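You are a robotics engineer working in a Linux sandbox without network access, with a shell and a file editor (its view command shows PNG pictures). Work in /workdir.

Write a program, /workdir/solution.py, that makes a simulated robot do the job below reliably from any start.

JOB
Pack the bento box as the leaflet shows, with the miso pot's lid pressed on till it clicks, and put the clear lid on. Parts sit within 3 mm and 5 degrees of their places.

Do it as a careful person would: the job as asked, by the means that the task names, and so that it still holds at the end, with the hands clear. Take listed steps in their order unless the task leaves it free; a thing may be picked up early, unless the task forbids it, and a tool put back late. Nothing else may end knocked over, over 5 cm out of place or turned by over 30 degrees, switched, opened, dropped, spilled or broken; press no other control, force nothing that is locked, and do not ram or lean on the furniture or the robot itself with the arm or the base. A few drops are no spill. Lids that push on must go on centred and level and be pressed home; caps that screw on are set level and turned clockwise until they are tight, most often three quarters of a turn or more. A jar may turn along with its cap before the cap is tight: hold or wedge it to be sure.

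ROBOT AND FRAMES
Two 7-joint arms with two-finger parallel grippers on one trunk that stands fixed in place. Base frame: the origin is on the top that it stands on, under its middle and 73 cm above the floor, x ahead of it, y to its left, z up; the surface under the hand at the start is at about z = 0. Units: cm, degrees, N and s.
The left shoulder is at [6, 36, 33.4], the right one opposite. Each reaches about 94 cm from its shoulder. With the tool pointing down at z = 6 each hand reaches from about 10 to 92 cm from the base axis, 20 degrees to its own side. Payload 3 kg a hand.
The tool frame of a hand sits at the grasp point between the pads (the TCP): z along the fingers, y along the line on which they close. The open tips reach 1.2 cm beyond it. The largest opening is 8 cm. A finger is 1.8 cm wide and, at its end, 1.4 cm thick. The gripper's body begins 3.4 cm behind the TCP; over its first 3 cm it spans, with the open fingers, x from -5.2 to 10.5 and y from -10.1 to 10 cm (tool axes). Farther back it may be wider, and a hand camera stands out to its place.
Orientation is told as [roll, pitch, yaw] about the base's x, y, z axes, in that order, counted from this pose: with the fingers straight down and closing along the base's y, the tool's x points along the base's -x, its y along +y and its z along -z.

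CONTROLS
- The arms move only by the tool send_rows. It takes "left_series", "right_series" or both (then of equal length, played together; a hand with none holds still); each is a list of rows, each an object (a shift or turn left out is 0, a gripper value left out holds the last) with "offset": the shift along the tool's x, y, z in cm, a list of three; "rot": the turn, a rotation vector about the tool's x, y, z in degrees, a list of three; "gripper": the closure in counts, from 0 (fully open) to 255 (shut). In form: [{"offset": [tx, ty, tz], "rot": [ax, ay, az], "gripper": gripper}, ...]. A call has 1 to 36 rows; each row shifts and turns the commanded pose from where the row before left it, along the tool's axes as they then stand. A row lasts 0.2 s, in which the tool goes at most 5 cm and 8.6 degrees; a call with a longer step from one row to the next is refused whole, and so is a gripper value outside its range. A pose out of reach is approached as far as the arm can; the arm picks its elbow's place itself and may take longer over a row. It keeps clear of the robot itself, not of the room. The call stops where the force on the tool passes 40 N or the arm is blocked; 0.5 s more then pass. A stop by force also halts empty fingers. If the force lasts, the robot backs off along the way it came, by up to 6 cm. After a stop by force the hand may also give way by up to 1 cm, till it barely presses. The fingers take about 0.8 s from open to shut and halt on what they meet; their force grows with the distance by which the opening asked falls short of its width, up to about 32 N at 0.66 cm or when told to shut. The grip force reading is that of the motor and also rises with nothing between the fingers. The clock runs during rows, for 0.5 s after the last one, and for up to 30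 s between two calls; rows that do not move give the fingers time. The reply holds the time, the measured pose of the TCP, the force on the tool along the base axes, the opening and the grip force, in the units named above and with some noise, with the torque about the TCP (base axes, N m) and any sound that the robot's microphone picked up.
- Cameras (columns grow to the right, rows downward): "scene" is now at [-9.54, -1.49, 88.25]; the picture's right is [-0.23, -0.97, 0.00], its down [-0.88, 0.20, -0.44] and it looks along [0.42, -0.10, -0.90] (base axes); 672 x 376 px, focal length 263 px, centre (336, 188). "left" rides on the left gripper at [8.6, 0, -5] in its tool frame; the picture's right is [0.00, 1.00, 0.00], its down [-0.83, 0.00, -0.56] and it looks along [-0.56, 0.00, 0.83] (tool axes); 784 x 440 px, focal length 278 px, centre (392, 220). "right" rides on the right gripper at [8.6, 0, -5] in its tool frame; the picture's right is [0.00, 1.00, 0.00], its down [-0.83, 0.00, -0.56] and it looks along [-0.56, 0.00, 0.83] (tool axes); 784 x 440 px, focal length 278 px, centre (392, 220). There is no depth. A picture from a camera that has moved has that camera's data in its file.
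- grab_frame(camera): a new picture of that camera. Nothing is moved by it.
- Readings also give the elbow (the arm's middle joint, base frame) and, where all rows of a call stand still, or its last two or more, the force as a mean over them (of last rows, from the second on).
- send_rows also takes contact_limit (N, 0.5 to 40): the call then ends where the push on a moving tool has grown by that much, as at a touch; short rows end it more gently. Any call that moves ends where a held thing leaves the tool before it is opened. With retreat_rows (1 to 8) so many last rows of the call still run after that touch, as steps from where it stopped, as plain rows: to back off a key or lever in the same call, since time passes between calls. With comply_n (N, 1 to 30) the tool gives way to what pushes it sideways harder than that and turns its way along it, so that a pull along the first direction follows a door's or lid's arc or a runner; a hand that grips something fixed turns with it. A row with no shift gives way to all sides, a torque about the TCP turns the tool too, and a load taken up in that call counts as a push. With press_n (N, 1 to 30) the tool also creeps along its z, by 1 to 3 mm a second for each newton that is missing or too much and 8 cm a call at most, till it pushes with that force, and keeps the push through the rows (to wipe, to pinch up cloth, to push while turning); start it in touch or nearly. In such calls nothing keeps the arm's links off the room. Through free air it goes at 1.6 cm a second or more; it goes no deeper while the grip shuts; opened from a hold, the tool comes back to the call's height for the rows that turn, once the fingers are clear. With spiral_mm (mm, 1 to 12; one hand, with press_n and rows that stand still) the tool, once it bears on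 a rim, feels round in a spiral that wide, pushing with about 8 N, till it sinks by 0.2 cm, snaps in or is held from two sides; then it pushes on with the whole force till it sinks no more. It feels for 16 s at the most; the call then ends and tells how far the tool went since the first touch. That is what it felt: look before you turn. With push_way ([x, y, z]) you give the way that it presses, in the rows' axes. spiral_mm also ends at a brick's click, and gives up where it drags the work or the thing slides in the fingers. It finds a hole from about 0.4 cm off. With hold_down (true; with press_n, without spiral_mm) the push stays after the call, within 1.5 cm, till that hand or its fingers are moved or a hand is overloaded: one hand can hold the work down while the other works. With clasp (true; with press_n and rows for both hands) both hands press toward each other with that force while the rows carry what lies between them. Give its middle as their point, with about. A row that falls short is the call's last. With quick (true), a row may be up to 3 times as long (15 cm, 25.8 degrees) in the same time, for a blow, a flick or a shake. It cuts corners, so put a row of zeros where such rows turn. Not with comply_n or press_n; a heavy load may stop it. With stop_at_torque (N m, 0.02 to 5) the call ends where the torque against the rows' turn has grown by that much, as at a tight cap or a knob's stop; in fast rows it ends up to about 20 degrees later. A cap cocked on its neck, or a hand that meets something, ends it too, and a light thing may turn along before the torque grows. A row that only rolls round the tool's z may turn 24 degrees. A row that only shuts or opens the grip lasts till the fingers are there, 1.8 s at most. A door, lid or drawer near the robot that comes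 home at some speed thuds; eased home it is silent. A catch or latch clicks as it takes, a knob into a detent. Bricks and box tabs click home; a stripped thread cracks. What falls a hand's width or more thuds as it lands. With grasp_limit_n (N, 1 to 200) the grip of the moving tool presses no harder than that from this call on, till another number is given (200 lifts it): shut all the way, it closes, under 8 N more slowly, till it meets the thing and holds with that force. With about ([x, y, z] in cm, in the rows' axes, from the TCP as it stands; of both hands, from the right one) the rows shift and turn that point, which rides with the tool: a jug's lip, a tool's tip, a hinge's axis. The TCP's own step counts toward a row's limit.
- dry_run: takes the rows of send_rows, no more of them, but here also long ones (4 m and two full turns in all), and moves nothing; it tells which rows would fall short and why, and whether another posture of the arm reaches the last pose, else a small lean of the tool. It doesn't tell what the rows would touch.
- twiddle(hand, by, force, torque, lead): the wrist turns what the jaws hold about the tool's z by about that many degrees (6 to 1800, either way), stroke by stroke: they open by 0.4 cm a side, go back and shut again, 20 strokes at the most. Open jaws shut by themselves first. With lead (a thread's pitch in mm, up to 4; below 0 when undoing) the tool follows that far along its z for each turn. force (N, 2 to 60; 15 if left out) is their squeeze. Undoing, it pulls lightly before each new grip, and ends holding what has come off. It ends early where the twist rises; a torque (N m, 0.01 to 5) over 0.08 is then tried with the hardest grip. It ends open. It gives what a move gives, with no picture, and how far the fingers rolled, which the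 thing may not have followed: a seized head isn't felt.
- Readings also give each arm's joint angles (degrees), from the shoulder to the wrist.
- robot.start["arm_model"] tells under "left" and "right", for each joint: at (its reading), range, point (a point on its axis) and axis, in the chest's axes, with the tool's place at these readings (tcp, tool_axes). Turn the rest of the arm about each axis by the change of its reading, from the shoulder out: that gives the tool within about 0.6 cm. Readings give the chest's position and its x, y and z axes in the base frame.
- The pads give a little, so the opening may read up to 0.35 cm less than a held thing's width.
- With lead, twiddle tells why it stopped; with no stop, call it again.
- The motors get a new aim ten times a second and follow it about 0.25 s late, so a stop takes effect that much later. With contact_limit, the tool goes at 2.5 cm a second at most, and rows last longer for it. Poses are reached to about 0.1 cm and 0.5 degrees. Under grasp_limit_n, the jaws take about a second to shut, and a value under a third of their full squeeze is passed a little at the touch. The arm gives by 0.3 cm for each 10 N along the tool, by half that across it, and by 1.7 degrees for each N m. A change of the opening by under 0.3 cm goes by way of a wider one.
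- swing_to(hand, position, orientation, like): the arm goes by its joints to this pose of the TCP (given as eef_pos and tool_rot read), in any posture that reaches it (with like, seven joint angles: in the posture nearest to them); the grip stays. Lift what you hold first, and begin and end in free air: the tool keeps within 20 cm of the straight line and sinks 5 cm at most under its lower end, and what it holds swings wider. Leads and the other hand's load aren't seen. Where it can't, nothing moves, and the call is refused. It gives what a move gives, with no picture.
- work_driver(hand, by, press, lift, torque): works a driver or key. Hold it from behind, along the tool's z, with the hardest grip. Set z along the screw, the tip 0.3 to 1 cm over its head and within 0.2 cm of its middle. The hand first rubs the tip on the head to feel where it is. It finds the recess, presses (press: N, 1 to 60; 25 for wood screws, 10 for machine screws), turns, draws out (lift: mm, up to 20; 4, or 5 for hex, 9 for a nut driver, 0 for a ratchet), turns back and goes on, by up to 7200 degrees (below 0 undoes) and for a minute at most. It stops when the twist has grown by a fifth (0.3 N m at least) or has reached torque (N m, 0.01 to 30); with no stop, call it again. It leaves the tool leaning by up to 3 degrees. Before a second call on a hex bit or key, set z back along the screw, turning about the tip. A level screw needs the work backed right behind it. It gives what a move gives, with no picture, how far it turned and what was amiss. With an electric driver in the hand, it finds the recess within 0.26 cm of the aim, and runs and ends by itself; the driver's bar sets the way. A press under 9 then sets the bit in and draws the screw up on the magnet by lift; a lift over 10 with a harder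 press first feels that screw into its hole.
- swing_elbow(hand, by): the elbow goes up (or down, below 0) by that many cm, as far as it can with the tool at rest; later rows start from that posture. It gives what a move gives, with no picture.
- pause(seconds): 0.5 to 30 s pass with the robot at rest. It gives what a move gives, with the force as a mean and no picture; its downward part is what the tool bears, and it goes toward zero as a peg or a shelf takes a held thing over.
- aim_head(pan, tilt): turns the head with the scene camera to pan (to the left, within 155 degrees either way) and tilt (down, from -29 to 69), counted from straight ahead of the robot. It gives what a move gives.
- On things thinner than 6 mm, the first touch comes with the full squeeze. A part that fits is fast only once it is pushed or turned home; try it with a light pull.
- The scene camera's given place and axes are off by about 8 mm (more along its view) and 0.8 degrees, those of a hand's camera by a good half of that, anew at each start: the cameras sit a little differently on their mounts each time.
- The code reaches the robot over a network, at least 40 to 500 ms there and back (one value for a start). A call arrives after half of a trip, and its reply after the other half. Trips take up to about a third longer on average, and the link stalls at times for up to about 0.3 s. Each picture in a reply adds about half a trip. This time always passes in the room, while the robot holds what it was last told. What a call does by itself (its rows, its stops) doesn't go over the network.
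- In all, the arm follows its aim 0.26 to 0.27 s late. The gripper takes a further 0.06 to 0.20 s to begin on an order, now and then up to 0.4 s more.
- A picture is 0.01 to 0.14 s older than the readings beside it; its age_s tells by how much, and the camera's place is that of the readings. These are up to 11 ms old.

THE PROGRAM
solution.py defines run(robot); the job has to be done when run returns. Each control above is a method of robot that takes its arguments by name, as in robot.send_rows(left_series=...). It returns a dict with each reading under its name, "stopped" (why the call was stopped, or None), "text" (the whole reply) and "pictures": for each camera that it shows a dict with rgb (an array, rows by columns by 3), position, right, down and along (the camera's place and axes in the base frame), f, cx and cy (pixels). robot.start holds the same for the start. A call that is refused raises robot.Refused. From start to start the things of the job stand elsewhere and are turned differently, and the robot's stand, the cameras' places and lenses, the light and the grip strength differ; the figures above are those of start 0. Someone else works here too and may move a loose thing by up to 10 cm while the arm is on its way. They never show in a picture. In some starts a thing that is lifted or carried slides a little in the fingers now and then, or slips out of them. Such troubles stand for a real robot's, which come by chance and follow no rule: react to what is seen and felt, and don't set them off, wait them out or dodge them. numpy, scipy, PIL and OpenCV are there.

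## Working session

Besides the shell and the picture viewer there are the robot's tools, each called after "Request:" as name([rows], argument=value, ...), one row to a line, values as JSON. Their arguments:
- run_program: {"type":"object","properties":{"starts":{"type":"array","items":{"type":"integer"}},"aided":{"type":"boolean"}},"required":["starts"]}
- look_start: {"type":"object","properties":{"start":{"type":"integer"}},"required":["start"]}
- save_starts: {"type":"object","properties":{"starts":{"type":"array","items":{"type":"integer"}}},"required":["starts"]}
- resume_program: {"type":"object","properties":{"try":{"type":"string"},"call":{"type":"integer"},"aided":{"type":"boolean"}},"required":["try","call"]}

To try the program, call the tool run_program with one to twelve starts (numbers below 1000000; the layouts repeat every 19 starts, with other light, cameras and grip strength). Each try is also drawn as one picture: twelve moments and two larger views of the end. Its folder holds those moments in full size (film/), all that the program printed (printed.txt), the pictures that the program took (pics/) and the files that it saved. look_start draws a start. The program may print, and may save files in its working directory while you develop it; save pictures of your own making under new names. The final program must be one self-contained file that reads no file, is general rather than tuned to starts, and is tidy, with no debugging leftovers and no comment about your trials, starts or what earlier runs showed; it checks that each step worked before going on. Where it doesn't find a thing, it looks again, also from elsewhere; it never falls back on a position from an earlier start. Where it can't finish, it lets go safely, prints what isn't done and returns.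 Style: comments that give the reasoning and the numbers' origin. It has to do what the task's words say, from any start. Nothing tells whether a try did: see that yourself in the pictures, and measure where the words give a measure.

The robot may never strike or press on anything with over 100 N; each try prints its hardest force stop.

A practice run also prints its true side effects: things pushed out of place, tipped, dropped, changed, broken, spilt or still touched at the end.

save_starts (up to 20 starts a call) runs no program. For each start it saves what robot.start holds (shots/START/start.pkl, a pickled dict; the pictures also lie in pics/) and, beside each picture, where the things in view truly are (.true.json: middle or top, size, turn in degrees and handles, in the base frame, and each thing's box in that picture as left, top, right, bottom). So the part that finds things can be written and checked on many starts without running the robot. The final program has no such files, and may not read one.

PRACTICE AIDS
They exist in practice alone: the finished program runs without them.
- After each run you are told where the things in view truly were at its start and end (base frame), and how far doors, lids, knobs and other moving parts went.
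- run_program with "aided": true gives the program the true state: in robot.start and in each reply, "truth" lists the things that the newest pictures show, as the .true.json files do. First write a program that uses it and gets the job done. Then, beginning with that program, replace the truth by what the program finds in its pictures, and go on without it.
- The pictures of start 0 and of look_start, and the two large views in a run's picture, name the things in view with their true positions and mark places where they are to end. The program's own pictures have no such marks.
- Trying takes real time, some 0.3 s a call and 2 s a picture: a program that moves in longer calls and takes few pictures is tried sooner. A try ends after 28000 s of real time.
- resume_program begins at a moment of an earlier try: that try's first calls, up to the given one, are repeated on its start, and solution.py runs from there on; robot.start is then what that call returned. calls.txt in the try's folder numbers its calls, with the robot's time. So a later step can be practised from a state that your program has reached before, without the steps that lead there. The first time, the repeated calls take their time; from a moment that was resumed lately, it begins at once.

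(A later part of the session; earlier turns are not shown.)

```bash
cd /workdir && sed -n 520,1040p src/30_job.py
```

```text
        first, second = (thing.pose if thing.home is None else thing.home
                         for thing in self.things if thing.part in DIVIDERS)
        rack = np.r_[(first[:2] + second[:2]) / 2, 0, first[3]]
        return np.vstack([wall_points(BOX, self.box), wall_points(BOX, self.box, 0.4),
                          placed(self.arm.leaflet, [[x, LEAN * z, z] for x in np.linspace(-21, 21, 61) for z in range(5)]),
                          placed(rack, np.mgrid[-6:6:16j, -4:4:11j, 1.2:2.2:2j].reshape(3, -1).T),
                          *(wall_points(thing.part, thing.pose) for thing in others),
                          *(surface(thing.part, thing.pose) for thing in others if not thing.part.large)])

    def free_spots(self, thing):
        """Poses on the board or table with room all round: near ones that both hands reach first, its own last."""
        view = self.look_from(32, 18, 30, self.arm.sign * 45.0)
        xs, ys = np.arange(9, 49, 0.25), np.arange(-30, 45, 0.25)
        own, spots = np.zeros_like(view.clear), []
        if thing.tumbled and not thing.part.large:
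            cv2.fillConvexPoly(own, cv2.convexHull(view.project(surface(thing.part, thing.pose)).astype(np.int32)), 1)
            own = cv2.dilate(own, np.ones((11, 11)))
        for paint, z in (('board', BOARD), ('table', 0.0)):
            bare = cv2.blur(view.from_above((view.paint(paint) + own) * view.clear, xs, ys, z), (3, 3)) > 0.5
            room = cv2.distanceTransform(np.pad(bare, 1).astype(np.uint8), cv2.DIST_L2, 5)[1:-1, 1:-1] * 0.25
            spots += [np.array([xs[i], ys[j], z, self.box[3]]) for i, j in np.argwhere(room[::6, ::6] > 3.6) * 6]

        def remoteness(spot):
            eases = (arm.ease(np.r_[spot[:2], TRAVEL + 1, 90 * arm.sign, 0, 0]) for arm in self.arms.values())
            distance = apart(spot, thing.middle)
            return (distance + 40 * (distance < 4) + 30 * sum(max(0, 3 - ease) for ease in eases)
                    + 2 * max(0, 20 - spot[0]) + 60 * sum(apart(spot, end) < 5 for end in self.dead_ends))
        # Where there are many, those next to each other tell nothing new.
        return sorted(spots, key=remoteness)[::min(len(spots) // 25 + 1, 4)]


# ------------------------------------------------------------------ the job

class Packer(Table):

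    def __init__(self, robot):
        super().__init__(robot)
        self.origin = None     # the grip by which the load was taken up
        self.capped = False    # whether the pot's lid has clicked
        self.corrections = 0   # how often a packed thing has been touched again
        self.shaken = False    # whether what is packed has to be looked over
        self.misses = []       # the tool's poses in grips that have failed

    def grips(self, arm, thing, pitches, deepest):
        """Ways for this arm to grip a thing from above, clear of all else."""
        part, pose = thing.part, thing.pose
        obstacles = self.obstacles(thing)
        if part is CLEAR_LID:
            turns = {turn: (6.0, 1.2)[turn % 180 == 0] for turn in (0, 90, 180, 270)}
        elif part.period == 180:
            turns = {turn: part.size[turn % 180 == 0] for turn in (0, 90, 180, 270)}
        else:
            turns = {turn: part.size[1] for turn in range(0, 360, 15)}
        # In the box there may be room only for a shallower or narrower grip, or one a little aside.
        tight = covers(BOX, self.box, pose)
        bites = np.arange(deepest, 0.24, -0.15)[:9 if tight else 1]
        spares = (2.0,) if part is CLEAR_LID else (1.4, 0.8, 0.45)
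        shifts = (0, 0.1, -0.1, 0.2, -0.2) if tight else (0,)

        def fitting(bite, pitch, offset, turn):
            width, height = turns[turn], part.size[2] - bite + TIP * np.cos(np.radians(pitch))
            tool = np.r_[compose(pose, np.array([offset, 0, height, turn])), pitch, 0]
            tool[:2] += heading(tool[3]) * 0.8 * np.sin(np.radians(pitch))
            tool[3] = arm.yaw_for(tool, tool[3])
            if width < 7 and min(arm.ease(tool), arm.ease(raised(tool, TRAVEL + 1)), arm.base_gap(tool) - 9.5) >= 0:
                for spare, shift in product(spares, shifts):
                    shifted = tool + np.r_[shift * heading(tool[3] + 90), 0, 0, 0, 0]
                    if clearance(shifted, width + spare, obstacles, width) > 0.11:
                        return Grip(arm, shifted, width, width + spare, 30 * abs(offset))
            return None
        # Near the leaflet, the hand may have room only towards one end of a divider.
        for way in product(pitches, (0, -3, 3, -6, 6) if part in DIVIDERS else (0,), turns):
            if fitting(bites[-1], *way):
                yield next(filter(None, (fitting(bite, *way) for bite in bites)))

    def puts(self, grip, thing, goal):
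        """Poses of the tool that set the thing at `goal`, the fingers closing across the box."""
        part, held = thing.part, relative(grip.tool[:4], thing.pose)
        if part.period == 0:
            yaws = [goal[3] + held[3], goal[3] + held[3] + 180]
        elif part is CLEAR_LID or part in DIVIDERS or abs(wrap(held[3], 180)) < 1:
            yaws = [goal[3], goal[3] + 180][:360 // part.period]
        else:
            yaws = []
        if part is OMELETTE and yaws:
            yaws = [thing.pose[3] + wrap(goal[3] - thing.pose[3], 180)]
        for yaw in yaws:
            tool = tool_to_put(np.append(goal[:3], yaw), held, grip.tool)
            tool[3] = grip.arm.yaw_for(tool, tool[3])
            yield tool

    def any_grips(self, arm, thing):
        """Ways for this arm to grip a thing however it lies.

        The hand can lean by -33 to 50 degrees, and roll by 23, before its body is as low as its tips.
        """
        part, obstacles, ground = thing.part, self.obstacles(thing), surface(thing.part, thing.pose)[:, 2].min()
        obstacles = obstacles[np.hypot(*(obstacles - thing.middle)[:, :2].T) < part.size[0] / 2 + 13]
        if part in DIVIDERS and thing.middle[2] < 0.5:
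            # It lies flat on the table. With the hand's body resting on the box's rim, the tips still get 2 mm of it.
            obstacles[:, 2] -= 0.45
        angles, widths, points = zip(*holds(part))
        turns = (attitude(thing.pose) * Rotation.from_euler('ZXY', angles, degrees=True)).as_euler('ZYX', degrees=True)

        def gap(tool, width, opening):
            """The least clearance on the way in; below 0 if the tips would meet the ground first."""
            least = clearance(tool, opening, obstacles, width)
            if least < 0.11 or lowest_tip(tool, opening) < ground - 0.1:
                return -1
            return min(least, *(clearance(drawn_back(tool, by), opening, obstacles, width) for by in (1.5, 3)))
        for turn, width, point in zip(turns, widths, points):
            if not (-34 < turn[1] < 51 and abs(turn[2]) < 23):
                continue
            tool = np.r_[placed(thing.pose, point), turn]
            tool[3] = arm.yaw_for(tool, tool[3])
            if min(arm.ease(tool), arm.base_gap(tool) - 9.5) < 0:
                continue
            for flaw, depth, aside in purchases(thing, tool):
                deep = np.r_[placed(tool, [-aside, 0, TIP - depth]), tool[3:]]
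                if gap(deep, width, width + 0.6) > 0.11:
                    least, opening = max((gap(deep, width, width + spare) + 0.01 * spare, width + spare)
                                         for spare in (1.6, 1.0, 0.6))
                    flaw += 2 * abs(tool[5]) + 4 * abs(point[0]) + 40 * (0.5 - least)
                    yield Grip(arm, deep, width, opening, flaw + RANDOM.uniform(0, 10), True)
                    break

    def resting_puts(self, grip, thing, spots):
        """(grip, put) for setting a thing down at each spot, square to the box and as upright as may be.

        Let go within 35 degrees of upright, it drops onto its foot; from upside down it takes two goes.
        """
        part, arm, obstacles = thing.part, grip.arm, self.obstacles(thing)
        held = relative(grip.tool, thing.pose)
        leaning = righting_lean(held)
        for spot, turn in product(spots, range(0, 360, 180 if part.large else 45)):
            askew = abs(wrap(turn, part.period)) if part.period else 0
            for share in (1, 0.9, 0.8, 0.5):
                put = leaning * share
                put[3] = arm.yaw_for(spot, spot[3] + turn - compose(put, held)[3])
                end = compose(put, held)
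                lowest = min(surface(part, end)[:, 2].min(), lowest_tip(put, grip.opening))
                put[:3] = spot[:3] - np.append(middle_of(part, end)[:2], lowest)
                if clearance(put, grip.opening, obstacles) > 0.3:
                    # Within 20 cm of the trunk, the forearm of a leaning hand has little room.
                    flaw = (6 * max(tilt(end) - 12, 0) + 1.5 * askew + apart(spot, spots[0])
                            + abs(put[4]) * max(0, 20 - put[0]) / 2
                            + 300 * sum(apart(spot, dead) < 5 for dead in self.dead_ends))
                    yield grip._replace(flaw=grip.flaw + flaw), put
                    break

    def effort(self, grip, put):
        """How awkward a grip and its put are; infinite if out of reach, or if the grip has failed twice."""
        arm, tool = grip.arm, grip.tool
        ease = min(arm.ease(pose) for pose in (tool, put, raised(put, max(put[2], TRAVEL + 1))))
        misses = sum(apart(miss, tool) < 1.2 and abs(wrap(miss[3] - tool[3], 180)) < 20 for miss in self.misses)
        if ease < 0 or misses > 1:
            return np.inf
        return (grip.flaw + 150 * misses + 60 * (arm.side == 'left') + 2 * abs(tool[4]) - 30 * (grip.opening - grip.width)
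                + 60 * max(0, 2 - ease) + 30 * max(0, 11.5 - arm.base_gap(tool))
                + 0.2 * abs(put[3] - tool[3]) + 0.2 * abs(put[3] - 90 * arm.sign))

    def choose(self, options):
        """The easiest of the (grip, put) options that the robot confirms to be in reach."""
        ranked = sorted(((self.effort(*option), k) for k, option in enumerate(options)))
        for cost, k in ranked[:20]:
            grip, put = options[k]
            if cost < np.inf:
                arm = grip.arm
                self.use(arm)
                if arm.can_follow(*arm.route(arm.aim, grip.tool), *arm.route(grip.tool, put)):
                    return grip, put
                note('   no', arm.side, grip.tool, put, arm.base_gap(grip.tool))  # DEV
        return None

    def direct_ways(self, thing, goal):
        """Each (grip, put) that takes an upright thing straight to `goal`."""
        part = thing.part
        pitches = (0, 15, 25, 33, 40) if part is CLEAR_LID else (0,)
        # The fingers don't fit into a cup, and a fall of over 2 mm rolls the lumpy meatball
        # over. So it is held as high as will do: 1.2 mm higher, it would work its way out.
        bite = 1.24 if part is MEATBALL and not thing.fallen else part.bite
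        return ((grip, put) for arm in self.arms.values() for grip in self.grips(arm, thing, pitches, bite)
                for put in self.puts(grip, thing, goal))

    def fetching_ways(self, thing):
        """Each grip's best (grip, put) to a free spot from which there is a roomy way into the box."""
        part, grips = thing.part, []
        goal = compose(self.box, np.array(dict(LEAFLET)[part]))

        def promise(grip):
            held = relative(grip.tool, thing.pose)
            return self.effort(grip, grip.tool) + 6 * max(tilt(compose(righting_lean(held), held)) - 12, 0)

        def roomy(spot):
            thing.pose, pose = spot, thing.pose
            wide = any(grip.opening > grip.width + 1.3 and self.effort(grip, put) < np.inf
                       for grip, put in self.direct_ways(thing, goal))
            thing.pose = pose
            return wide
        for arm in self.arms.values():
            usual = [] if thing.tumbled else self.grips(arm, thing, (0, -10, -18, -25, -31, 15, 30, 40), part.bite)
            usual = [grip for grip in usual if promise(grip) < np.inf]
            grips += sorted(usual or self.any_grips(arm, thing), key=promise)[:14]
        if part is CLEAR_LID:
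            spots = [] if thing.home is None else [thing.home]
        else:
            spots = list(islice(filter(roomy, self.free_spots(thing)), 8)) if grips else []
        return [way for grip in grips
                for way in sorted(self.resting_puts(grip, thing, spots), key=lambda way: self.effort(*way))[:1]]

    def hover(self, tool, grip):
        if self.arm.travel(raised(tool, max(tool[2] + HOVER, 7.2)), opening=grip.opening):
            return True
        self.arm.lift_elbow(0)
        return False

    def sight(self, thing, grip):
        """Brings the hand over a thing. Gives the grip's pose, or None if the thing has moved."""
        part, planned = thing.part, thing.pose.copy()

        def tool():
            return tool_to_put(thing.pose, relative(grip.tool[:4], planned), grip.tool)

        def unmoved(within):
            return (thing in self.things and not thing.tumbled
                    and apart(thing.pose, planned) < within and abs(thing.pose[3] - planned[3]) < 10)
        # A long thing, or one in the box, shows well only from above; the close
        # look then just has to tell that nothing has moved since.
        large, boxed = part.large, covers(BOX, self.box, planned)
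        seen = True
        if part in DIVIDERS:
            seen = self.see_divider(thing)
        elif large:
            seen = self.see(self.look_from(*planned[:2], 24, wrap(planned[3] + 90, 180)), thing)
        elif boxed:
            seen = self.inspect(thing)
        if seen and unmoved(1.0):
            if not self.hover(tool(), grip):
                return None
            view = self.look()
            if not boxed and (large or not self.see(view, thing)):
                # A look too slanting to measure by may still show the outline where it was.
                pose, agreement = fit(view, part, thing.pose, reach=0.3)
                note('   hover', relative(thing.pose, pose), agreement)  # DEV
                aside = abs(relative(thing.pose, pose)[1]) if large else apart(thing.pose, pose)
                seen = agreement > 0.25 and aside < 0.35
        if not seen:
            # It may be just where it was, and only hidden from close by.
            self.find(thing)
            seen = not large and unmoved(0.4) and self.hover(tool(), grip)
        return tool() if seen and unmoved(1.0) else None

    def close_on(self, thing, grip, tool, above):
        """Comes down from `above` and shuts the fingers. Tells whether they hold the thing."""
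        arm, part = self.arm, thing.part
        if abs(arm.opening - grip.opening) > 0.12:
            arm.open_to(grip.opening)
        # A tumbled thing is known less well, and the tips may meet the ground first.
        slack = 0.35 * grip.odd
        # Held above its middle, a ball would be squeezed out by over 3 N.
        shallow = part in BALLS and lowest_tip(tool, 0) > thing.middle[2] + 0.3
        if (arm.feel_to(above) and arm.trim(above, 0.05 if covers(BOX, self.box, tool) else 0.12)
                and any(arm.feel_to(tool, step=0.5 - 0.3 * grip.odd) or arm.at[2] < tool[2] + 0.2 + slack
                        for _ in range(2))):
            arm.trim(tool, 0.15, 0.05 if part is MEATBALL else 0.12)
            arm.shut(2.5 if shallow else part.force)
            note('   shut', arm.at - tool, arm.opening)  # DEV
            # The pads give, so the opening reads up to 0.35 less than the width.
            arm.holding = max(grip.width - 0.5 - slack, 0.15) < arm.opening < grip.width + 0.25 + slack
        self.origin = grip._replace(tool=arm.at.copy())
        if not arm.holding:
            note('   MISSED', arm.at - tool, arm.opening, DEV.mark(self, 'missed'))  # DEV
            self.misses.append(tool)
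            arm.open_to(grip.opening)
            arm.rise()
            self.find(thing)
        return arm.holding

    def take(self, thing, grip):
        """Grips a thing. Gives its pose in the tool's frame, or None if it has to be planned anew."""
        arm, part = self.arm, thing.part
        if grip.odd:
            above = drawn_back(grip.tool, 3.0)
            taken = self.hover(above - [0, 0, 2, 0, 0, 0], grip) and self.close_on(thing, grip, grip.tool, above)
            return relative(arm.at, thing.pose) if taken else None
        tool = self.sight(thing, grip)
        if tool is None:
            return None
        # In the box the fingers first have to pass between wall and divider.
        above = RIM + TIP + 0.2 if covers(BOX, self.box, tool) else thing.pose[2] + part.size[2] + TIP + 0.5
        if not self.close_on(thing, grip, tool, raised(tool, above)):
            return None
        # The fingers have centred and squared it; along them it is where it was seen.
        held = relative(arm.at[:4], thing.pose)
        held[1] = 0
        if part.period == 180:
            held[3] -= wrap(held[3], 90)
        if part is CLEAR_LID:
            self.draw_out(thing)
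            self.origin.tool[:2] = arm.at[:2]
        thing.pose = compose(self.origin.tool[:4], held)
        thing.home = thing.pose.copy()
        return held

    def draw_out(self, thing):
        """An arm's base bulges to 10 cm from its axis, and would catch the edge of what lies under it."""
        arm, edge = self.arm, wall_points(thing.part, thing.pose)[:, :2]
        away = min((point - shoulder[:2] for point in edge for shoulder in SHOULDERS.values()), key=np.linalg.norm)
        if np.linalg.norm(away) < 10.7:
            shift = heading(bearing(away)) * 10.7 - away
            arm.move(raised(arm.aim, arm.aim[2] + 0.3), arm.aim + np.r_[shift, 0.3, 0, 0, 0], step=0.4)

    def hangs_level(self, held):
        """Whether the clear lid is seen to hang level. Sets its height and turn in `held` to those seen."""
        tool = self.arm.at[:4]
        pose, agreement = fit(self.look(), CLEAR_LID, compose(tool, held), (0, 1, 2, 3), 0.5, strict=False)
        note('   hangs', relative(tool, pose) - held, agreement, DEV.slide(self.arm, CLEAR_LID, held))  # DEV
        if agreement > 0.3:
            held[2:] = relative(tool, pose)[2:]
        return agreement > 0.3

    def lift(self, height):
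        """Raises the load gently and straight up, so that it doesn't swing in the light grip."""
        arm = self.arm
        return arm.move(raised(arm.aim, height), step=0.5) and arm.holding

    def carry(self, part, held, place, put):
        """Carries the load over its place in the box, wherever that is by then.

        Gives the tool's pose that sets it down, or None if it did not get there.
        """
        arm = self.arm
        height = RIM + (4.0 if part is CLEAR_LID else 1.3) - held[2]
        if not self.lift(height) or part is CLEAR_LID and not self.hangs_level(held):
            return None
        for fresh in (False, True):
            tool = tool_to_put(compose(self.box, place), held, put)
            if not (arm.travel(raised(tool, height), height, step=1.5) and arm.holding):
                return None
            if part is CLEAR_LID:
                # The box can't be measured through it.
                return tool_to_put(compose(self.box, place), held, put) if self.hangs_level(held) else None
            if fresh or self.box_still(self.look()):
                note('   carried', arm.opening, None if fresh else DEV.slide(arm, part, held))  # DEV
                return tool
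            self.locate_box()

    def bring(self, thing, place):
        """One attempt to bring a thing to its place in the box. Tells whether it was put there."""
        part, goal = thing.part, compose(self.box, place)
        if thing.tumbled and part in DIVIDERS:
            held, put = self.rescue(thing, goal)
        else:
            choice = None if thing.tumbled else self.choose(list(self.direct_ways(thing, goal)))
            if not choice:
                note('BRING', part.name, thing.pose, self.arm.side, 'fetch')  # DEV
                self.set_aside(thing)
                return False
            grip, put = choice
            note('BRING', part.name, thing.pose, grip.arm.side, grip.tool, '%.2f' % grip.opening, 'put', put)  # DEV
            held = self.take(thing, grip)
        if held is None:
            return False
        arm = self.arm
        # The plan has settled which way round the thing goes in.
        turn = put[3] + held[3] - goal[3]
        place = place + [0, 0, 0, turn - (wrap(turn, part.period) if part.period else 0)]
        # It stays level if the hand keeps the pitch at which it really gripped.
        put[4] = arm.at[4]
        # A divider that doesn't go in may have slid along the fingers.
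        for slide in (0, 0.4, -0.4, 0) if part in DIVIDERS else (0,) if part is CLEAR_LID else (0, 0):
            tool = self.carry(part, held + [slide, 0, 0, 0], place, put)
            if tool is not None and self.put_in(part, tool):
                thing.pose = compose(self.box, place)
                return True
            if tool is None or not arm.holding:
                break
            note('   BLOCKED', arm.at - tool, DEV.mark(self, 'blocked'))  # DEV
            arm.move(raised(arm.aim, tool[2] - place[2] + RIM + 1.5), step=2.0)
            if part is not CLEAR_LID:
                self.locate_box()
        self.recover(thing)
        return False

    def recover(self, thing):
        """After a carry that failed: puts the load back if it is still held, and finds out where it is."""
        arm, self.shaken = self.arm, True
        if arm.holding:
            self.put_back()
        else:
            note('   LOST', arm.at, arm.opening, DEV.mark(self, 'lost'))  # DEV
            self.misses += [self.origin.tool] * self.origin.odd
            thing.pose, thing.fallen = np.r_[arm.at[:2], 0, 0], True
            arm.rise()
        if thing.fallen:
            self.find(thing)
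        else:
            self.locate_box()

    def set_aside(self, *things):
        """One attempt to bring to a free spot one of these things, which have strayed or which no upright hand gets."""
        if not any(self.fetch(thing) for thing in things):
            self.make_room(things[RANDOM.integers(len(things))])

    def fetch(self, thing):
        """Takes a thing to where it can be gripped as usual. Tells whether there was a way to try."""
        choice = self.choose(self.fetching_ways(thing))
        if not choice:
            return False
        (grip, put), arm, height = choice, self.arm, 13 if thing.part.large else TRAVEL + 1
        end = compose(put, relative(grip.tool, thing.pose))
        note('RIGHTING', thing.part.name, arm.side, grip.tool, '%.2f' % grip.opening, 'put', put, 'end tilt %.0f' % tilt(end))  # DEV
        self.shaken |= covers(BOX, self.box, thing.middle)
        if self.take(thing, grip) is not None:
            thing.place = None
            if not (self.lift(max(height, arm.aim[2] + 3)) and arm.travel(raised(put, height), step=1.5)
                    and self.set_down(put, 0)):
                self.dead_ends += [put] * arm.holding
                self.recover(thing)
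                return True
            # What was in the way of a grip may be gone now.
            self.misses.clear()
            thing.pose = end if grip.odd else end[:4]
            if grip.odd:
                thing.fallen = True
                self.find(thing)
        return True

    def stacks(self):
        """What has been set in or on its seat, and those seats."""
        return {top: seat for top, (seat, _) in SEATS.items() if self.packed(top) or top is POT_LID and self.capped}

    def pile(self, thing):
        """A thing, and the seat that goes along with it."""
        return [thing, self.seat(thing.part)] if thing.part in self.stacks() and self.seat(thing.part) else [thing]

    def neighbours(self, thing):
        """The small things (of a pile, the upper) that may be in the fingers' way to this one, the nearest first."""
        body, compartment = surface(thing.part, thing.pose), relative(self.box, thing.pose)[:2]
        gaps = {other: min(cdist(surface(each.part, each.pose), body).min() for each in self.pile(other))
                for other in self.things if not (other is thing or other.part.large or other.part in self.stacks().values())
                and (min(relative(self.box, other.pose)[:2] * compartment) > 0 or not covers(BOX, self.box, thing.middle))}
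        return sorted((other for other in gaps if gaps[other] < 2.5), key=gaps.get)

    @staticmethod
    def tops(thing):
        """Points at which the shut tips can press on a thing."""
        part, middle, body = thing.part, thing.middle, surface(thing.part, thing.pose)
        if part is CLEAR_LID:
            # Its handle may be out of reach under an arm; anywhere else on its top will do.
            return placed(thing.pose, list(product((-9, 0, 9), (-6.5, 6.5), [1.3])))
        if part in CUPS and tilt(thing.pose) < 15:
            return placed(thing.pose, [[0, 0, CUP_FLOOR]])
        spots = middle + attitude(thing.pose).apply([[x, 0, 0] for x in ((0, -4, 4) if part.large else (0,))])
        return [np.append(spot[:2], body[np.hypot(*(body - spot)[:, :2].T) < 2.6, 2].max(initial=spot[2] + 0.2))
                for spot in spots]

    def jams(self, mover, shifts):
        """For each shift, whether it takes a thing or its seat farther into what stands as high as its foot."""
        pile, counts = self.pile(mover), 0
        obstacles = self.obstacles(*pile)
        for each in pile:
            points = obstacles[obstacles[:, 2] > surface(each.part, each.pose)[:, 2].min() - 0.2]
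            points[:, 2] = each.middle[2]
            margin = 0.3 if each.part in DIVIDERS else -0.3
            counts += np.array([inside(each.part, each.pose, points - shift, margin).sum() for shift in (0, *shifts)])
        return counts[1:] > counts[0]

    def loosening(self, thing, mover):
        """(shift, flaw) for the slides of `mover` that leave `thing` least crowded."""
        pile, own = self.pile(mover), mover is thing
        body, fixed = surface(thing.part, thing.pose), self.obstacles(thing, *pile)
        moved = np.vstack([surface(each.part, each.pose) for each in pile])

        def crowding(shift):
            """Other things near by count, and so does an arm's base, which keeps the hands off within 20 cm."""
            beside = fixed - shift if own else np.vstack([fixed, moved + shift])
            gaps = cdist(body[:, :2], beside[beside[:, 2] > body[:, 2].min() + 0.3, :2]).min(1, initial=9)
            spot = thing.middle + own * shift
            return (np.log(np.exp(-gaps).mean() + 0.01) + 0.05 * apart(spot, MEETING)
                    + 0.5 * sum(max(0, 20 - apart(spot, base)) for base in SHOULDERS.values()))
        shifts = [np.append(length * heading(turn), 0) for length in (1.2, 2.2) for turn in range(0, 360, 20)]
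        # Chance has a say, so that what does not help is not tried for ever.
        losses = (np.array([crowding(shift) for shift in shifts]) - crowding(np.zeros(3))
                  + 0.3 * self.jams(mover, shifts) + RANDOM.uniform(0, 0.1, len(shifts)))
        return [(shifts[k], 200 * losses[k]) for k in np.argsort(losses)[:12]]

    def ways_out(self, divider):
        """(shift, flaw) for slides towards the nearest places where the hand, 20 cm wide, has room to grip a divider."""
        pose, ways = divider.pose, []
        directions = [np.append(heading(pose[3] + turn), 0) for turn in range(0, 360, 10)]
        for length in np.arange(0.7, 20, 0.7):
            directions = list(compress(directions, ~self.jams(divider, [length * each for each in directions])))
            for direction in directions:
                divider.pose = np.r_[pose[:3] + length * direction, pose[3:]]
                if any(self.effort(grip, grip.tool) < np.inf
                       for arm in self.arms.values() for grip in self.any_grips(arm, divider)):
                    ways.append((min(length + 0.5, 3.2) * direction, 20 * length + RANDOM.uniform(0, 20)))
            divider.pose = pose
            if len(ways) > 3 or not directions:
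                break
        return ways

    def drags(self, mover, slides):
        """Each (grip, put) in which the shut tips press on a thing and make one of these slides."""
        obstacles = self.obstacles(*self.pile(mover))
        leads = (0,) if mover.part in (*CUPS, CLEAR_LID) else (0, 0.55)
        for (shift, flaw), arm, top, turn, lead, lean in product(slides, self.arms.values(), self.tops(mover),
                                                                 range(0, 360, 45), leads, (0, -20)):
            angles = [arm.yaw_for(top, self.box[3] + turn), lean, 0]
            tool = tool_to_touch(top + lead * shift / np.linalg.norm(shift), angles)
            put = tool + np.r_[shift, 0, 0, 0]
            if all(arm.base_gap(pose) > 9.5 and clearance(pose, 0, obstacles) > 0.11 for pose in (tool, put)):
                yield Grip(arm, tool, 0, 0, flaw + 30 * lead), put

    def slide_out(self, thing):
        return self.drag(thing, {thing: self.ways_out(thing)})

    def loosen(self, thing):
        return self.drag(thing, {mover: self.loosening(thing, mover) for mover in (thing, *self.neighbours(thing))})
```

```bash
cd /workdir && sed -n 1040,1550p src/30_job.py
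```

```text
    def drag(self, thing, slides):
        """Slides a thing or a neighbour in the best of the ways given for each. Tells whether one could be tried."""
        movers = {mover: list(self.drags(mover, slides[mover])) for mover in slides}
        choice = self.choose([way for ways in movers.values() for way in ways])
        if not choice:
            return False
        (arm, tool, *_), put = choice
        mover = next(mover for mover, ways in movers.items() if any(put is way[1] for way in ways))
        note('   DRAG', mover.part.name, mover.middle, tool, put[:2] - tool[:2], choice[0].flaw)  # DEV
        if (arm.travel(raised(tool, max(TRAVEL, tool[2] + 2)), opening=0)
                and self.stroke(tool, put[:4] - tool[:4], 1.0)):
            self.misses.clear()
            for each in self.pile(mover):
                each.pose[:2] += (put[:2] - tool[:2]) / 2
        else:
            self.misses.append(tool)
        if mover.tumbled and mover is not thing:
            self.find(mover)
        thing.fallen = True
        self.find(thing)
        return True

    def line_up(self, thing):
        """Nudges a thing to its compartment's middle line, where the fingers fit. Tells whether it was off it."""
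        x, y, _, turn = relative(self.box, thing.pose)[:4]
        place = np.array([x, np.copysign(4.5, y), FLOOR, 0 if thing.part.period == 180 else turn])
        off = (covers(BOX, self.box, thing.pose) and thing.part not in BALLS and self.within_nudge(thing, place)
               and max(np.divide(self.offset(thing, place), (0.2, 4))) > 1)
        if off:
            self.nudge(thing, place)
            self.inspect(thing)
        return off

    def make_room(self, thing):
        """No hand gets at this thing: it is slid aside, or a neighbour is taken or slid away."""
        self.shaken |= covers(BOX, self.box, thing.middle)
        singles = [other for other in self.neighbours(thing) if len(self.pile(other)) == 1]
        means = [(self.line_up, thing), *product((self.fetch, self.line_up), singles)]
        # What does not help must not be all that is ever tried.
        means.insert(RANDOM.choice([0, len(means)], p=[0.3, 0.7]), (self.loosen, thing))
        if thing.part in DIVIDERS:
            means.insert(RANDOM.choice([0, 1], p=[0.8, 0.2]), (self.slide_out, thing))
        handled = next((what for how, what in means if how(what)), None)
        if handled is None:
            self.misses.clear()
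        if handled is not thing:
            self.find(thing)

    def rescue(self, thing, goal):
        """Gets a fallen divider into the usual grip. Gives its pose in the tool's frame and the put, or two Nones.

        One that lies flat can only be gripped across its width, so the other hand takes it over.
        """
        part, options = thing.part, []
        for arm in self.arms.values():
            for grip in self.any_grips(arm, thing):
                held = relative(grip.tool, thing.pose)
                if tilt(held) < 45:
                    options += [(grip, put) for put in self.slot_puts(arm, held[:4], goal)]
                else:
                    # With its camera turned away, the hand can roll only in a contorted posture of the arm.
                    meeting = self.meeting(arm, part, held)
                    options += [(grip._replace(flaw=grip.flaw + 1.5 * abs(meeting[3])), meeting)]
        choice = self.choose(options)
        if not choice:
            self.make_room(thing)
            return None, None
        grip, put = choice
        note('BRING', part.name, thing.pose, grip.arm.side, grip.tool, '%.2f' % grip.opening, 'put', put, 'rescue')  # DEV
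        standing = tilt(relative(grip.tool, thing.pose)) < 45
        if not standing:
            # The other hand will need its camera set.
            self.use(self.other)
            self.use(grip.arm)
        held, arm = self.take(thing, grip), self.arm
        if held is None:
            return None, None
        # The fingers have centred and squared it.
        held[3:] -= wrap(held[3:], 90)
        held[1] -= middle_of(part, held)[1]
        if self.lift(max(14, arm.aim[2] + 5)):
            if standing and arm.move(arm.aim * [1, 1, 1, 1, 0, 0]) and arm.holding:
                return held[:4], put
            held = None if standing else self.hand_over(part, held, put)
            if held is not None:
                return held, max(self.slot_puts(self.arm, held, goal), key=self.arm.ease)
        self.recover(thing)
        return None, None

    @staticmethod
    def slot_puts(arm, held, goal):
        for turn in (0, 180):
            put = tool_to_put(goal + [0, 0, 0, turn], held, np.zeros(6))
            put[3] = arm.yaw_for(put, put[3])
            yield put

    @staticmethod
    def meeting(arm, part, held):
        """The tool's pose that holds a divider out with its top edge towards the other arm; each hand rolls half way."""
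        roll = arm.sign * tilt(held) / 2
        tool = max((np.r_[0, 0, 0, 0, 0, roll], np.r_[0, 0, 0, 180 * arm.sign, 0, -roll]),
                   key=lambda tool: arm.sign * frame(compose(tool, held))[1, 2])
        tool[:3] = MEETING - middle_of(part, compose(tool, held))
        # Any nearer, the arm would have to fold up and put its elbow out.
        tool[0] = max(tool[0], MEETING[0] - 3)
        return tool

    def hand_over(self, part, held, meeting):
        """Passes a divider to the other hand. Gives its pose in that hand's frame, or None."""
        giver, taker = self.arm, self.other
        # It is turned only there, where its ends are clear of the leaflet.
        for pose in np.linspace(np.r_[meeting[:3], giver.aim[3:]], meeting, 3):
            if not giver.move(pose, step=1.5):
                return None
            giver.lift_elbow()
        if not (giver.trim(meeting) and giver.holding):
            return None
        divider, behind = compose(giver.at, held), part.size[2] - part.bite + TIP
        tool = min((compose(divider, np.array([0, 0, behind, turn])) for turn in (0, 180)), key=lambda tool: abs(tool[3]))
        if (taker.move(drawn_back(tool, 12), drawn_back(tool, 3), opening=2.4) and taker.trim(drawn_back(tool, 3))
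                and taker.feel_to(tool) and taker.trim(tool)):
            taker.shut(part.force)
            taker.holding = 0.15 < taker.opening < 0.65
        note('   HAND OVER', taker.at - tool, taker.opening, taker.force, giver.at - meeting)  # DEV
        held = relative(taker.at, divider)
        leaver = giver if taker.holding else taker
        leaver.open_to(leaver.opening + 1.6)
        leaver.move(drawn_back(leaver.aim, 8), step=1.5)
        leaver.park()
        if leaver is taker:
            return None
        self.arm = taker
        self.origin = Grip(taker, np.r_[self.origin.tool[:2], behind, taker.yaw_for(self.origin.tool, self.origin.tool[3]), 0, 0], 0, 0)
        if not (taker.move(taker.aim * [1, 1, 1, 1, 0, 0]) and taker.holding):
            return None
        return np.array([held[0], 0, held[2], held[3] - wrap(held[3], 180)])

    def put_in(self, part, tool):
        """Lowers the load into its place and lets go. Keeps hold of it if it is blocked."""
        if part in DIVIDERS:
            return self.slot_in(part, tool)
        if part is POT_LID and not self.capped:
            return self.cap(tool)
        if part is CLEAR_LID:
            return self.cover(tool)
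        if part in BALLS:
            # The tips have to stay clear of the cup's rim, or they would drag it as they open.
            return self.set_down(tool, max(CUP_RIM + TIP + 0.07 - tool[2], 0), level=0.05)
        return self.set_down(tool, part.drop)

    def release(self, by=None):
        """Opens no wider than there is room for in the box, and lifts the hand clear."""
        arm = self.arm
        arm.open_to(arm.opening + (by or (0.44 if arm.opening > 4 else 0.8)))
        arm.rise()

    def set_down(self, tool, drop, level=0.12):
        arm = self.arm
        low, near = raised(tool, tool[2] + drop), raised(tool, tool[2] + drop + 0.4)
        if arm.feel_to(near) and arm.trim(near, 0.1) and arm.feel_to(low, step=0.25):
            arm.trim(low, 0.06, level)
        note('   down', arm.at - tool)  # DEV
        # A thing that has slid down in the fingers lands early; what
        # else it could come down on is at least 2 cm higher.
        if not arm.holding or arm.at[2] > near[2] + 0.4:
            return False
        self.release()
        return True

    def put_back(self):
        """Sets the load down where it was taken from."""
        arm, tool = self.arm, self.origin.tool
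        note('   PUT BACK')  # DEV
        arm.travel(raised(tool, TRAVEL + 1), step=3.0)
        arm.feel_to(raised(tool, tool[2] + 3))
        arm.trim(raised(tool, tool[2] + 3))
        arm.feel_to(tool)
        self.release()

    def press(self, spot, top, force):
        """Presses on a top with the shut finger tips. Gives how much too high they found it."""
        arm = self.arm
        tool = tool_to_touch(np.append(spot[:2], top), arm.aim[3:])
        arm.move(raised(tool, arm.aim[2]), opening=0)
        arm.shut(200)
        arm.feel_to(raised(tool, tool[2] - 0.6), 3, 0.3)
        arm.feel_to(raised(tool, tool[2] - 1.6), force, 0.2)
        excess = arm.at[2] - tool[2]
        note('   pressed', excess)  # DEV
        arm.rise()
        return excess

    def slot_in(self, part, tool):
        """A divider has only 1 mm of play at each end, so it goes in one end first.

        That end is dipped below the rim and slid against the wall, which nudges the light
        box along; the other end then has all the play. The gap between the ribs is felt for.
        """
        arm = self.arm
        along, across = (np.append(heading(tool[3] + turn), 0) for turn in (0, 90))
        corner = np.append(self.box[:2], FLOOR) + part.size[0] / 2 * along

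        def pose(slide, height, tilt=0.0, aside=0.0):
            tilted = swung(tool, corner, tilt * across)
            tilted[:3] += slide * along + aside * across + [0, 0, height - FLOOR]
            return tilted

        def reach(goal):
            # A push of over 3 N on an end would turn the divider in the fingers.
            free = arm.feel_to(goal, 2.2, 0.3) or arm.feel_to(goal, 2.2, 0.3)
            note('   slot', free, (arm.at - goal)[:3] @ np.array([along, across, [0, 0, 1]]).T, '%.2f' % (arm.at - goal)[3])  # DEV
            return arm.holding and abs(arm.at[2] - goal[2]) < 0.25
        above, dipped = pose(-0.27, RIM + 0.9, 4), RIM - 0.4
        if not (reach(above) and arm.trim(above, 0.05) and reach(pose(-0.27, dipped, 4))
                and reach(pose(0.22, dipped, 4)) and reach(pose(0.22, dipped))):
            return False
        # The short one is held right above the long one, which the finger tips must not reach.
        lowest = FLOOR if part is LONG_DIVIDER else FLOOR + part.bite + 0.15
        for aside in (0, 0.1, -0.1, 0.2, -0.2):
            note('   aside', aside)  # DEV
            if aside:
                reach(pose(0.14, dipped + 0.1, 0, aside))
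                arm.trim(pose(0.14, dipped + 0.1, 0, aside), 0.05)
            if reach(pose(0.14, lowest + 0.7, 0, aside)):
                arm.feel_to(pose(0.14, lowest, 0, aside), 2.2, 0.3)
                self.release()
                middle = arm.at[:3] + along * ((corner - arm.at[:3]) @ along - part.size[0] / 2)
                if self.press(middle, FLOOR + part.size[2], 6) > 0.3:
                    raise Trouble(f'the {part.name} has jammed')
                return True
        return False

    def cap(self, tool):
        """Presses the pot's lid on, and keeps hold of it till it has clicked.

        It drops over the neck within 1 mm, and under 12 N mostly draws the light pot in from 3 mm.
        """
        arm, pot = self.arm, self.seat(POT_LID)
        clicks, height = arm.clicks, arm.aim[2]
        for radius, turn in ((0, 0), *product((0.15, 0.3), (0, 180, 90, 270))):
            # The pot shows just below the lid; a try that failed may have moved it.
            seen, agreement = fit(self.look(load=1.5), POT, pot.pose, (0, 1))
            note('   pot', seen - pot.pose, agreement, DEV.error(POT, seen))  # DEV
            if agreement > 0.6:
                tool[:2] += seen[:2] - pot.pose[:2]
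                pot.pose = seen
            above = tool + np.r_[radius * heading(tool[3] + turn), 1.3, 0, 0, 0]
            if not (arm.feel_to(above) and arm.trim(above, 0.05) and arm.holding):
                return False
            arm.feel_to(raised(above, tool[2] - 0.3), 2, 0.15)
            note('   lid touch', radius, turn, arm.at - tool, arm.clicks)  # DEV
            arm.feel_to(raised(above, tool[2] - 1.0), 12 + 20 * radius, 0.15)
            if arm.clicks > clicks:
                self.capped = True
                self.release()
                return True
            arm.move(raised(arm.aim, height), step=1.0)
        return False

    def cover(self, tool):
        """The clear lid has about 1 mm of play each way, so it goes on one corner first.

        That corner is hooked over the box's from outside and drawn in, which squares the
        light box in it; the other two sides then have all the play as they come down.
        """
        arm = self.arm
        along, across = (np.append(heading(self.box[3] + turn), 0) for turn in (0, 90))
        corner = placed(self.box, [-12.3, 9.3, COVERED])

        def pose(out, height, end=0.0, side=0.0):
            """`end` and `side` are tilts; 2.5 and 3.2 degrees lift the far skirts by 1 cm."""
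            tilted = swung(tool, corner, -end * across - side * along)
            tilted[:3] += out * (across - along) + [0, 0, height - COVERED]
            return tilted
        above = pose(0.45, RIM + 0.6, 2.5, 3.2)
        if not (arm.feel_to(above) and arm.trim(above, 0.08)):
            return False
        # It keeps drawing as it levels out, or the joints' slip of 1 mm would use up the play.
        for stage in ((0.45, RIM - 0.5, 2.5, 3.2), (-0.3, RIM - 0.5, 2.5, 3.2), (-0.42, RIM - 0.5, 2.5),
                      (-0.54, RIM - 0.5), (-0.58, COVERED + 0.2), (-0.5, COVERED - 0.1)):
            free = arm.feel_to(pose(*stage), 5, 0.15)
            note('   cover', stage, free, arm.at - pose(*stage), arm.force)  # DEV
            if not arm.holding or arm.at[2] > max(pose(*stage)[2], tool[2] + 0.1) + 0.3:
                return False
        home = arm.at.copy()
        self.release(2.0)
        # With one side still on the rim, the handle would stand 0.5 higher.
        excess = self.press(self.box[:2] + home[:2] - tool[:2], COVERED + CLEAR_LID.size[2], 12)
        if excess > 0.25:
            arm.move(raised(home, arm.aim[2]), opening=self.origin.opening)
            arm.feel_to(raised(home, home[2] + excess))
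            arm.shut(CLEAR_LID.force)
            arm.holding = arm.opening > 0.5
        return abs(excess) <= 0.25

    def reach_over(self, spot, level, opening, turn):
        """Brings the fingers over a spot in the box; they close across it, turned by `turn`.

        Gives the pose that has their tips at `level`, or None if they did not get there.
        """
        def pose(arm):
            yaw = arm.yaw_for(spot, self.box[3] + 90 + 90 * arm.sign) + turn
            return np.r_[spot[:2], level + TIP, yaw, 0, 0]
        self.use(min(self.arms.values(),
                     key=lambda arm: (arm.ease(raised(pose(arm), TRAVEL)) < 0, arm is not self.arm)))
        self.corrections += 1
        tool = pose(self.arm)
        return tool if self.arm.travel(raised(tool, TRAVEL), opening=opening) else None

    def stroke(self, tool, shift, doubt):
        """Presses on a top that the tips meet within `doubt` of this pose, and drags it by `shift`.

        Tells whether they found it.
        """
        arm, near = self.arm, raised(tool, tool[2] + doubt)
        touched = (arm.feel_to(near) and arm.trim(near, 0.08)
                   and not arm.feel_to(raised(tool, tool[2] - doubt), 2, 0.15))
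        if touched:
            arm.drag(np.r_[shift, 0, 0], 3)
        note('' if touched else '   NO NUDGE', arm.at - tool)  # DEV
        arm.rise()
        return touched

    def mid_compartment(self, cup):
        """Whether a cup is near enough to its compartment's middle line for fingers that are 3.9 open."""
        return abs(abs(relative(self.box, cup.pose)[1]) - 4.5) < 0.7

    def nudge(self, thing, place):
        """Sets right a thing that is a little off by sliding it.

        There is hardly room to grip it again, and the pads hold better than the lacquer does.
        """
        part, goal = thing.part, compose(self.box, place)
        turn = wrap(goal[3] - thing.pose[3], part.period) if part.period else 0.0
        note('   NUDGE', part.name, relative(self.box, goal)[:2] - relative(self.box, thing.pose)[:2], '%.1f' % turn)  # DEV
        # A cup is pressed on both sides of its rim; with no room for that, on its floor.
        by_rim = part in CUPS and self.mid_compartment(thing)
        level = place[2] + (CUP_FLOOR if part in CUPS and not by_rim else part.size[2])
        tool = self.reach_over(thing.pose, level, 3.9 * by_rim, -turn / 2)
        if tool is not None and self.stroke(tool, np.r_[goal[:2] - thing.pose[:2], 0, turn], 0.45):
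            thing.pose = np.r_[goal[:3], thing.pose[3] + turn]

    def shift_ball(self, thing, goal, turn):
        """A ball only rocks when its top is dragged, so it is pinched just above its cup's rim.

        That is above its middle, where more than 3 N would squeeze it out of the fingers.
        """
        note('   PINCH', thing.part.name, relative(self.box, goal)[:2] - relative(self.box, thing.pose)[:2], turn)  # DEV
        tool, arm = self.reach_over(thing.pose, CUP_RIM + 0.07, 3.9, turn), self.arm
        if tool is not None and arm.feel_to(near := raised(tool, tool[2] + 0.45)) and arm.trim(near, 0.08):
            arm.feel_to(tool, 2, 0.15)
            arm.trim(tool, 0.12, 0.05)
            arm.shut(2.5)
            # The fingers have centred it; along them it is where it was seen.
            along = heading(arm.at[3])
            first = arm.opening  # DEV
            end = np.r_[goal[:2] - along * ((thing.pose[:2] - arm.at[:2]) @ along), arm.at[2:]]
            # It is lifted, or it would take its cup along.
            aim, height = arm.aim + end - arm.at, arm.aim[2] + 0.35
            arm.move(raised(arm.aim, height), raised(aim, height), raised(aim, height), aim, step=0.15, contact_limit=2)
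            arm.trim(end, 0.1)
            note('   pinched', first, arm.opening, arm.at - end)  # DEV
            arm.open_to(3.9)
            thing.pose = np.append(goal[:2], thing.pose[2:])
        arm.rise()

    def offset(self, thing, place):
        """How far (cm, degrees) a thing is known to be from a place in the box."""
        offset, period = relative(self.box, thing.pose) - place, thing.part.period
        return np.hypot(*offset[:2]), abs(wrap(offset[3], period)) if period else 0.0

    def within_nudge(self, thing, place):
        part = thing.part
        if thing.tumbled or part in (*DIVIDERS, CLEAR_LID, POT) or part is POT_LID and not self.capped:
            return False
        shift, turn = self.offset(thing, place)
        return (shift < (2.6 if part in CUPS + BALLS else 1.5) and abs(thing.pose[2] - place[2]) < 0.3
                and (turn < 30 or part is SUSHI))

    def settle(self, thing, place, demand=0.6):
        """Nudges a thing till it is seen within the share `demand` of 3 mm and 5 degrees of its place."""
        part = thing.part
        # Ribs hold the dividers and the rim holds the clear lid; touch has shown them to be home.
        if part in DIVIDERS or part is CLEAR_LID:
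            self.locate_box() if part in DIVIDERS else self.look_down_on(self.box, 28, CAMERA_DOWN)  # DEV
            note('RESULT', part.name, 'true', DEV.result(part, thing.pose, place, self.box))  # DEV
            return True
        # The pictures are good to 0.5 mm and a nudge to 1 mm; the demand eases with each try.
        for attempt, share in enumerate(np.linspace(max(demand, 0.72 * (part in BALLS)), 0.9, 8)):
            if not self.inspect(thing):
                self.find(thing)
                return False
            shift, turn = self.offset(thing, place)
            note('RESULT', part.name, (relative(self.box, thing.pose) - place)[:2], '%.2f %.1f' % (shift, turn), 'true', DEV.result(part, thing.pose, place, self.box))  # DEV
            if not (self.within_nudge(thing, place) or part is POT):
                return False
            if part in BALLS:
                if self.settle_ball(thing, place, 0.3 * share, attempt):
                    return True
            elif part is POT:
                # The fingers keep off the open pot: it is set right by its lid.
                return shift < 0.7
            elif max(shift / 0.3, turn / 5) < share:
                return True
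            else:
                self.nudge(thing, place)
        return False

    def settle_ball(self, ball, place, limit, attempt):
        """Tells whether a ball and its cup are within `limit` of their place and of each other.

        If not, the ball is set into the cup's middle, or the cup is nudged with the ball in it.
        """
        cup = self.seat(ball.part)
        between = relative(self.box, ball.pose) - relative(self.box, cup.pose)
        note('RESULT', cup.part.name, (relative(self.box, cup.pose) - place)[:2], 'd', between[:2], 'true', DEV.result(cup.part, cup.pose, cup.place, self.box))  # DEV
        if not self.mid_compartment(cup):
            # The ball takes its cup along once it has rolled to the cup's wall.
            self.nudge(ball, place - 0.3 * (relative(self.box, cup.pose) - place) * [1, 1, 0, 0])
        # The meatball may keep rolling onto another of its lumps; the two then share what is left.
        elif apart(ball.pose, cup.pose) > (limit if attempt < 4 else 1.6 * limit):
            self.shift_ball(ball, cup.pose, (0, 25, -25)[attempt % 3])
        elif max(self.offset(each, place)[0] for each in (ball, cup)) > limit:
            self.nudge(cup, cup.place - between * [0.5, 0.5, 0, 0])
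            ball.pose = compose(self.box, place + between * [0.5, 0.5, 0, 0])
        else:
            return True
        return False

    def review(self):
        """Looks the packed food over, till none of it has had to be touched or one has to be packed again."""
        # A filled cup is looked at with its ball, the capped pot by its lid.
        food = [thing for thing in self.things
                if thing.place is not None and thing.part not in (*DIVIDERS, *self.stacks().values())]
        for demand in (0.68, 0.76, 0.84, 0.9):
            note('REVIEW')  # DEV
            before = self.corrections
            for thing in food:
                if not self.settle(thing, thing.place, demand):
                    thing.place = None
                    return
            if self.corrections == before:
                break
        self.locate_box()
        self.shaken = False

    def pending(self):
        """The leaflet's steps that are not done, as (part, place)."""
        done = [(thing.part, tuple(thing.place)) for thing in self.things if thing.place is not None]
        return [(part, np.array(place, float)) for part, place in LEAFLET if (part, place) not in done]

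    def advance(self):
        """Has a go at the first step not done; after a mishap, clears the box of strays and looks it over."""
        self.arm.lift_elbow()
        part, place = self.pending()[0]
        loose = [thing for thing in self.things if thing.place is None]
        thing = min((thing for thing in loose if thing.part is part),
                    key=lambda thing: apart(thing.pose, compose(self.box, place)))
        nearly = self.within_nudge(thing, place)
        if self.shaken:
            strays = [each for each in loose if (each.tumbled or covers(BOX, self.box, each.pose))
                      and not (each is thing and nearly or each.part in DIVIDERS or each.part is POT_LID and self.capped)]
            if strays:
                self.set_aside(*sorted(strays, key=lambda stray: -stray.middle[2]))
            else:
                self.review()
            return
        aim = place
        if part in BALLS or part is POT_LID and not self.capped:
            # It goes to where its seat really is.
            aim = np.r_[relative(self.box, self.seat(part).pose)[:2], place[2:]]
        if (nearly or self.bring(thing, aim)) and self.settle(thing, place):
            thing.place = place
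            # All is looked over before the clear lid goes on.
            self.shaken = len(self.pending()) == 1
        else:
            self.shaken |= covers(BOX, self.box, thing.middle)

    def pack(self):
        self.use(self.arms['right'])
        self.find_box()
        self.calibrate()
        self.find_leaflet()
        self.survey()
        for left in reversed(range(len(LEAFLET))):
            for _ in range(30):
                self.advance()
                if len(self.pending()) == left:
                    break
            else:
                raise Trouble(f'the {self.pending()[0][0].name} could not be packed')

    def withdraw(self):
        if self.arm and self.arm.holding:
            self.put_back()
        for arm in self.arms.values():
            arm.park()


def run(robot):
    robot = DEV.wrap(robot)  # DEV
    packer = Packer(robot)
    for stage in (packer.pack, packer.withdraw):
        try:
            stage()
        except Exception as trouble:   # whatever it is, the hands still have to let go and leave
            note(traceback.format_exc())  # DEV
            print(f'Stopped: {trouble}.')
    if packer.pending():
        print(f'Not done: {", ".join(part.name for part, _ in packer.pending())}.')
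```

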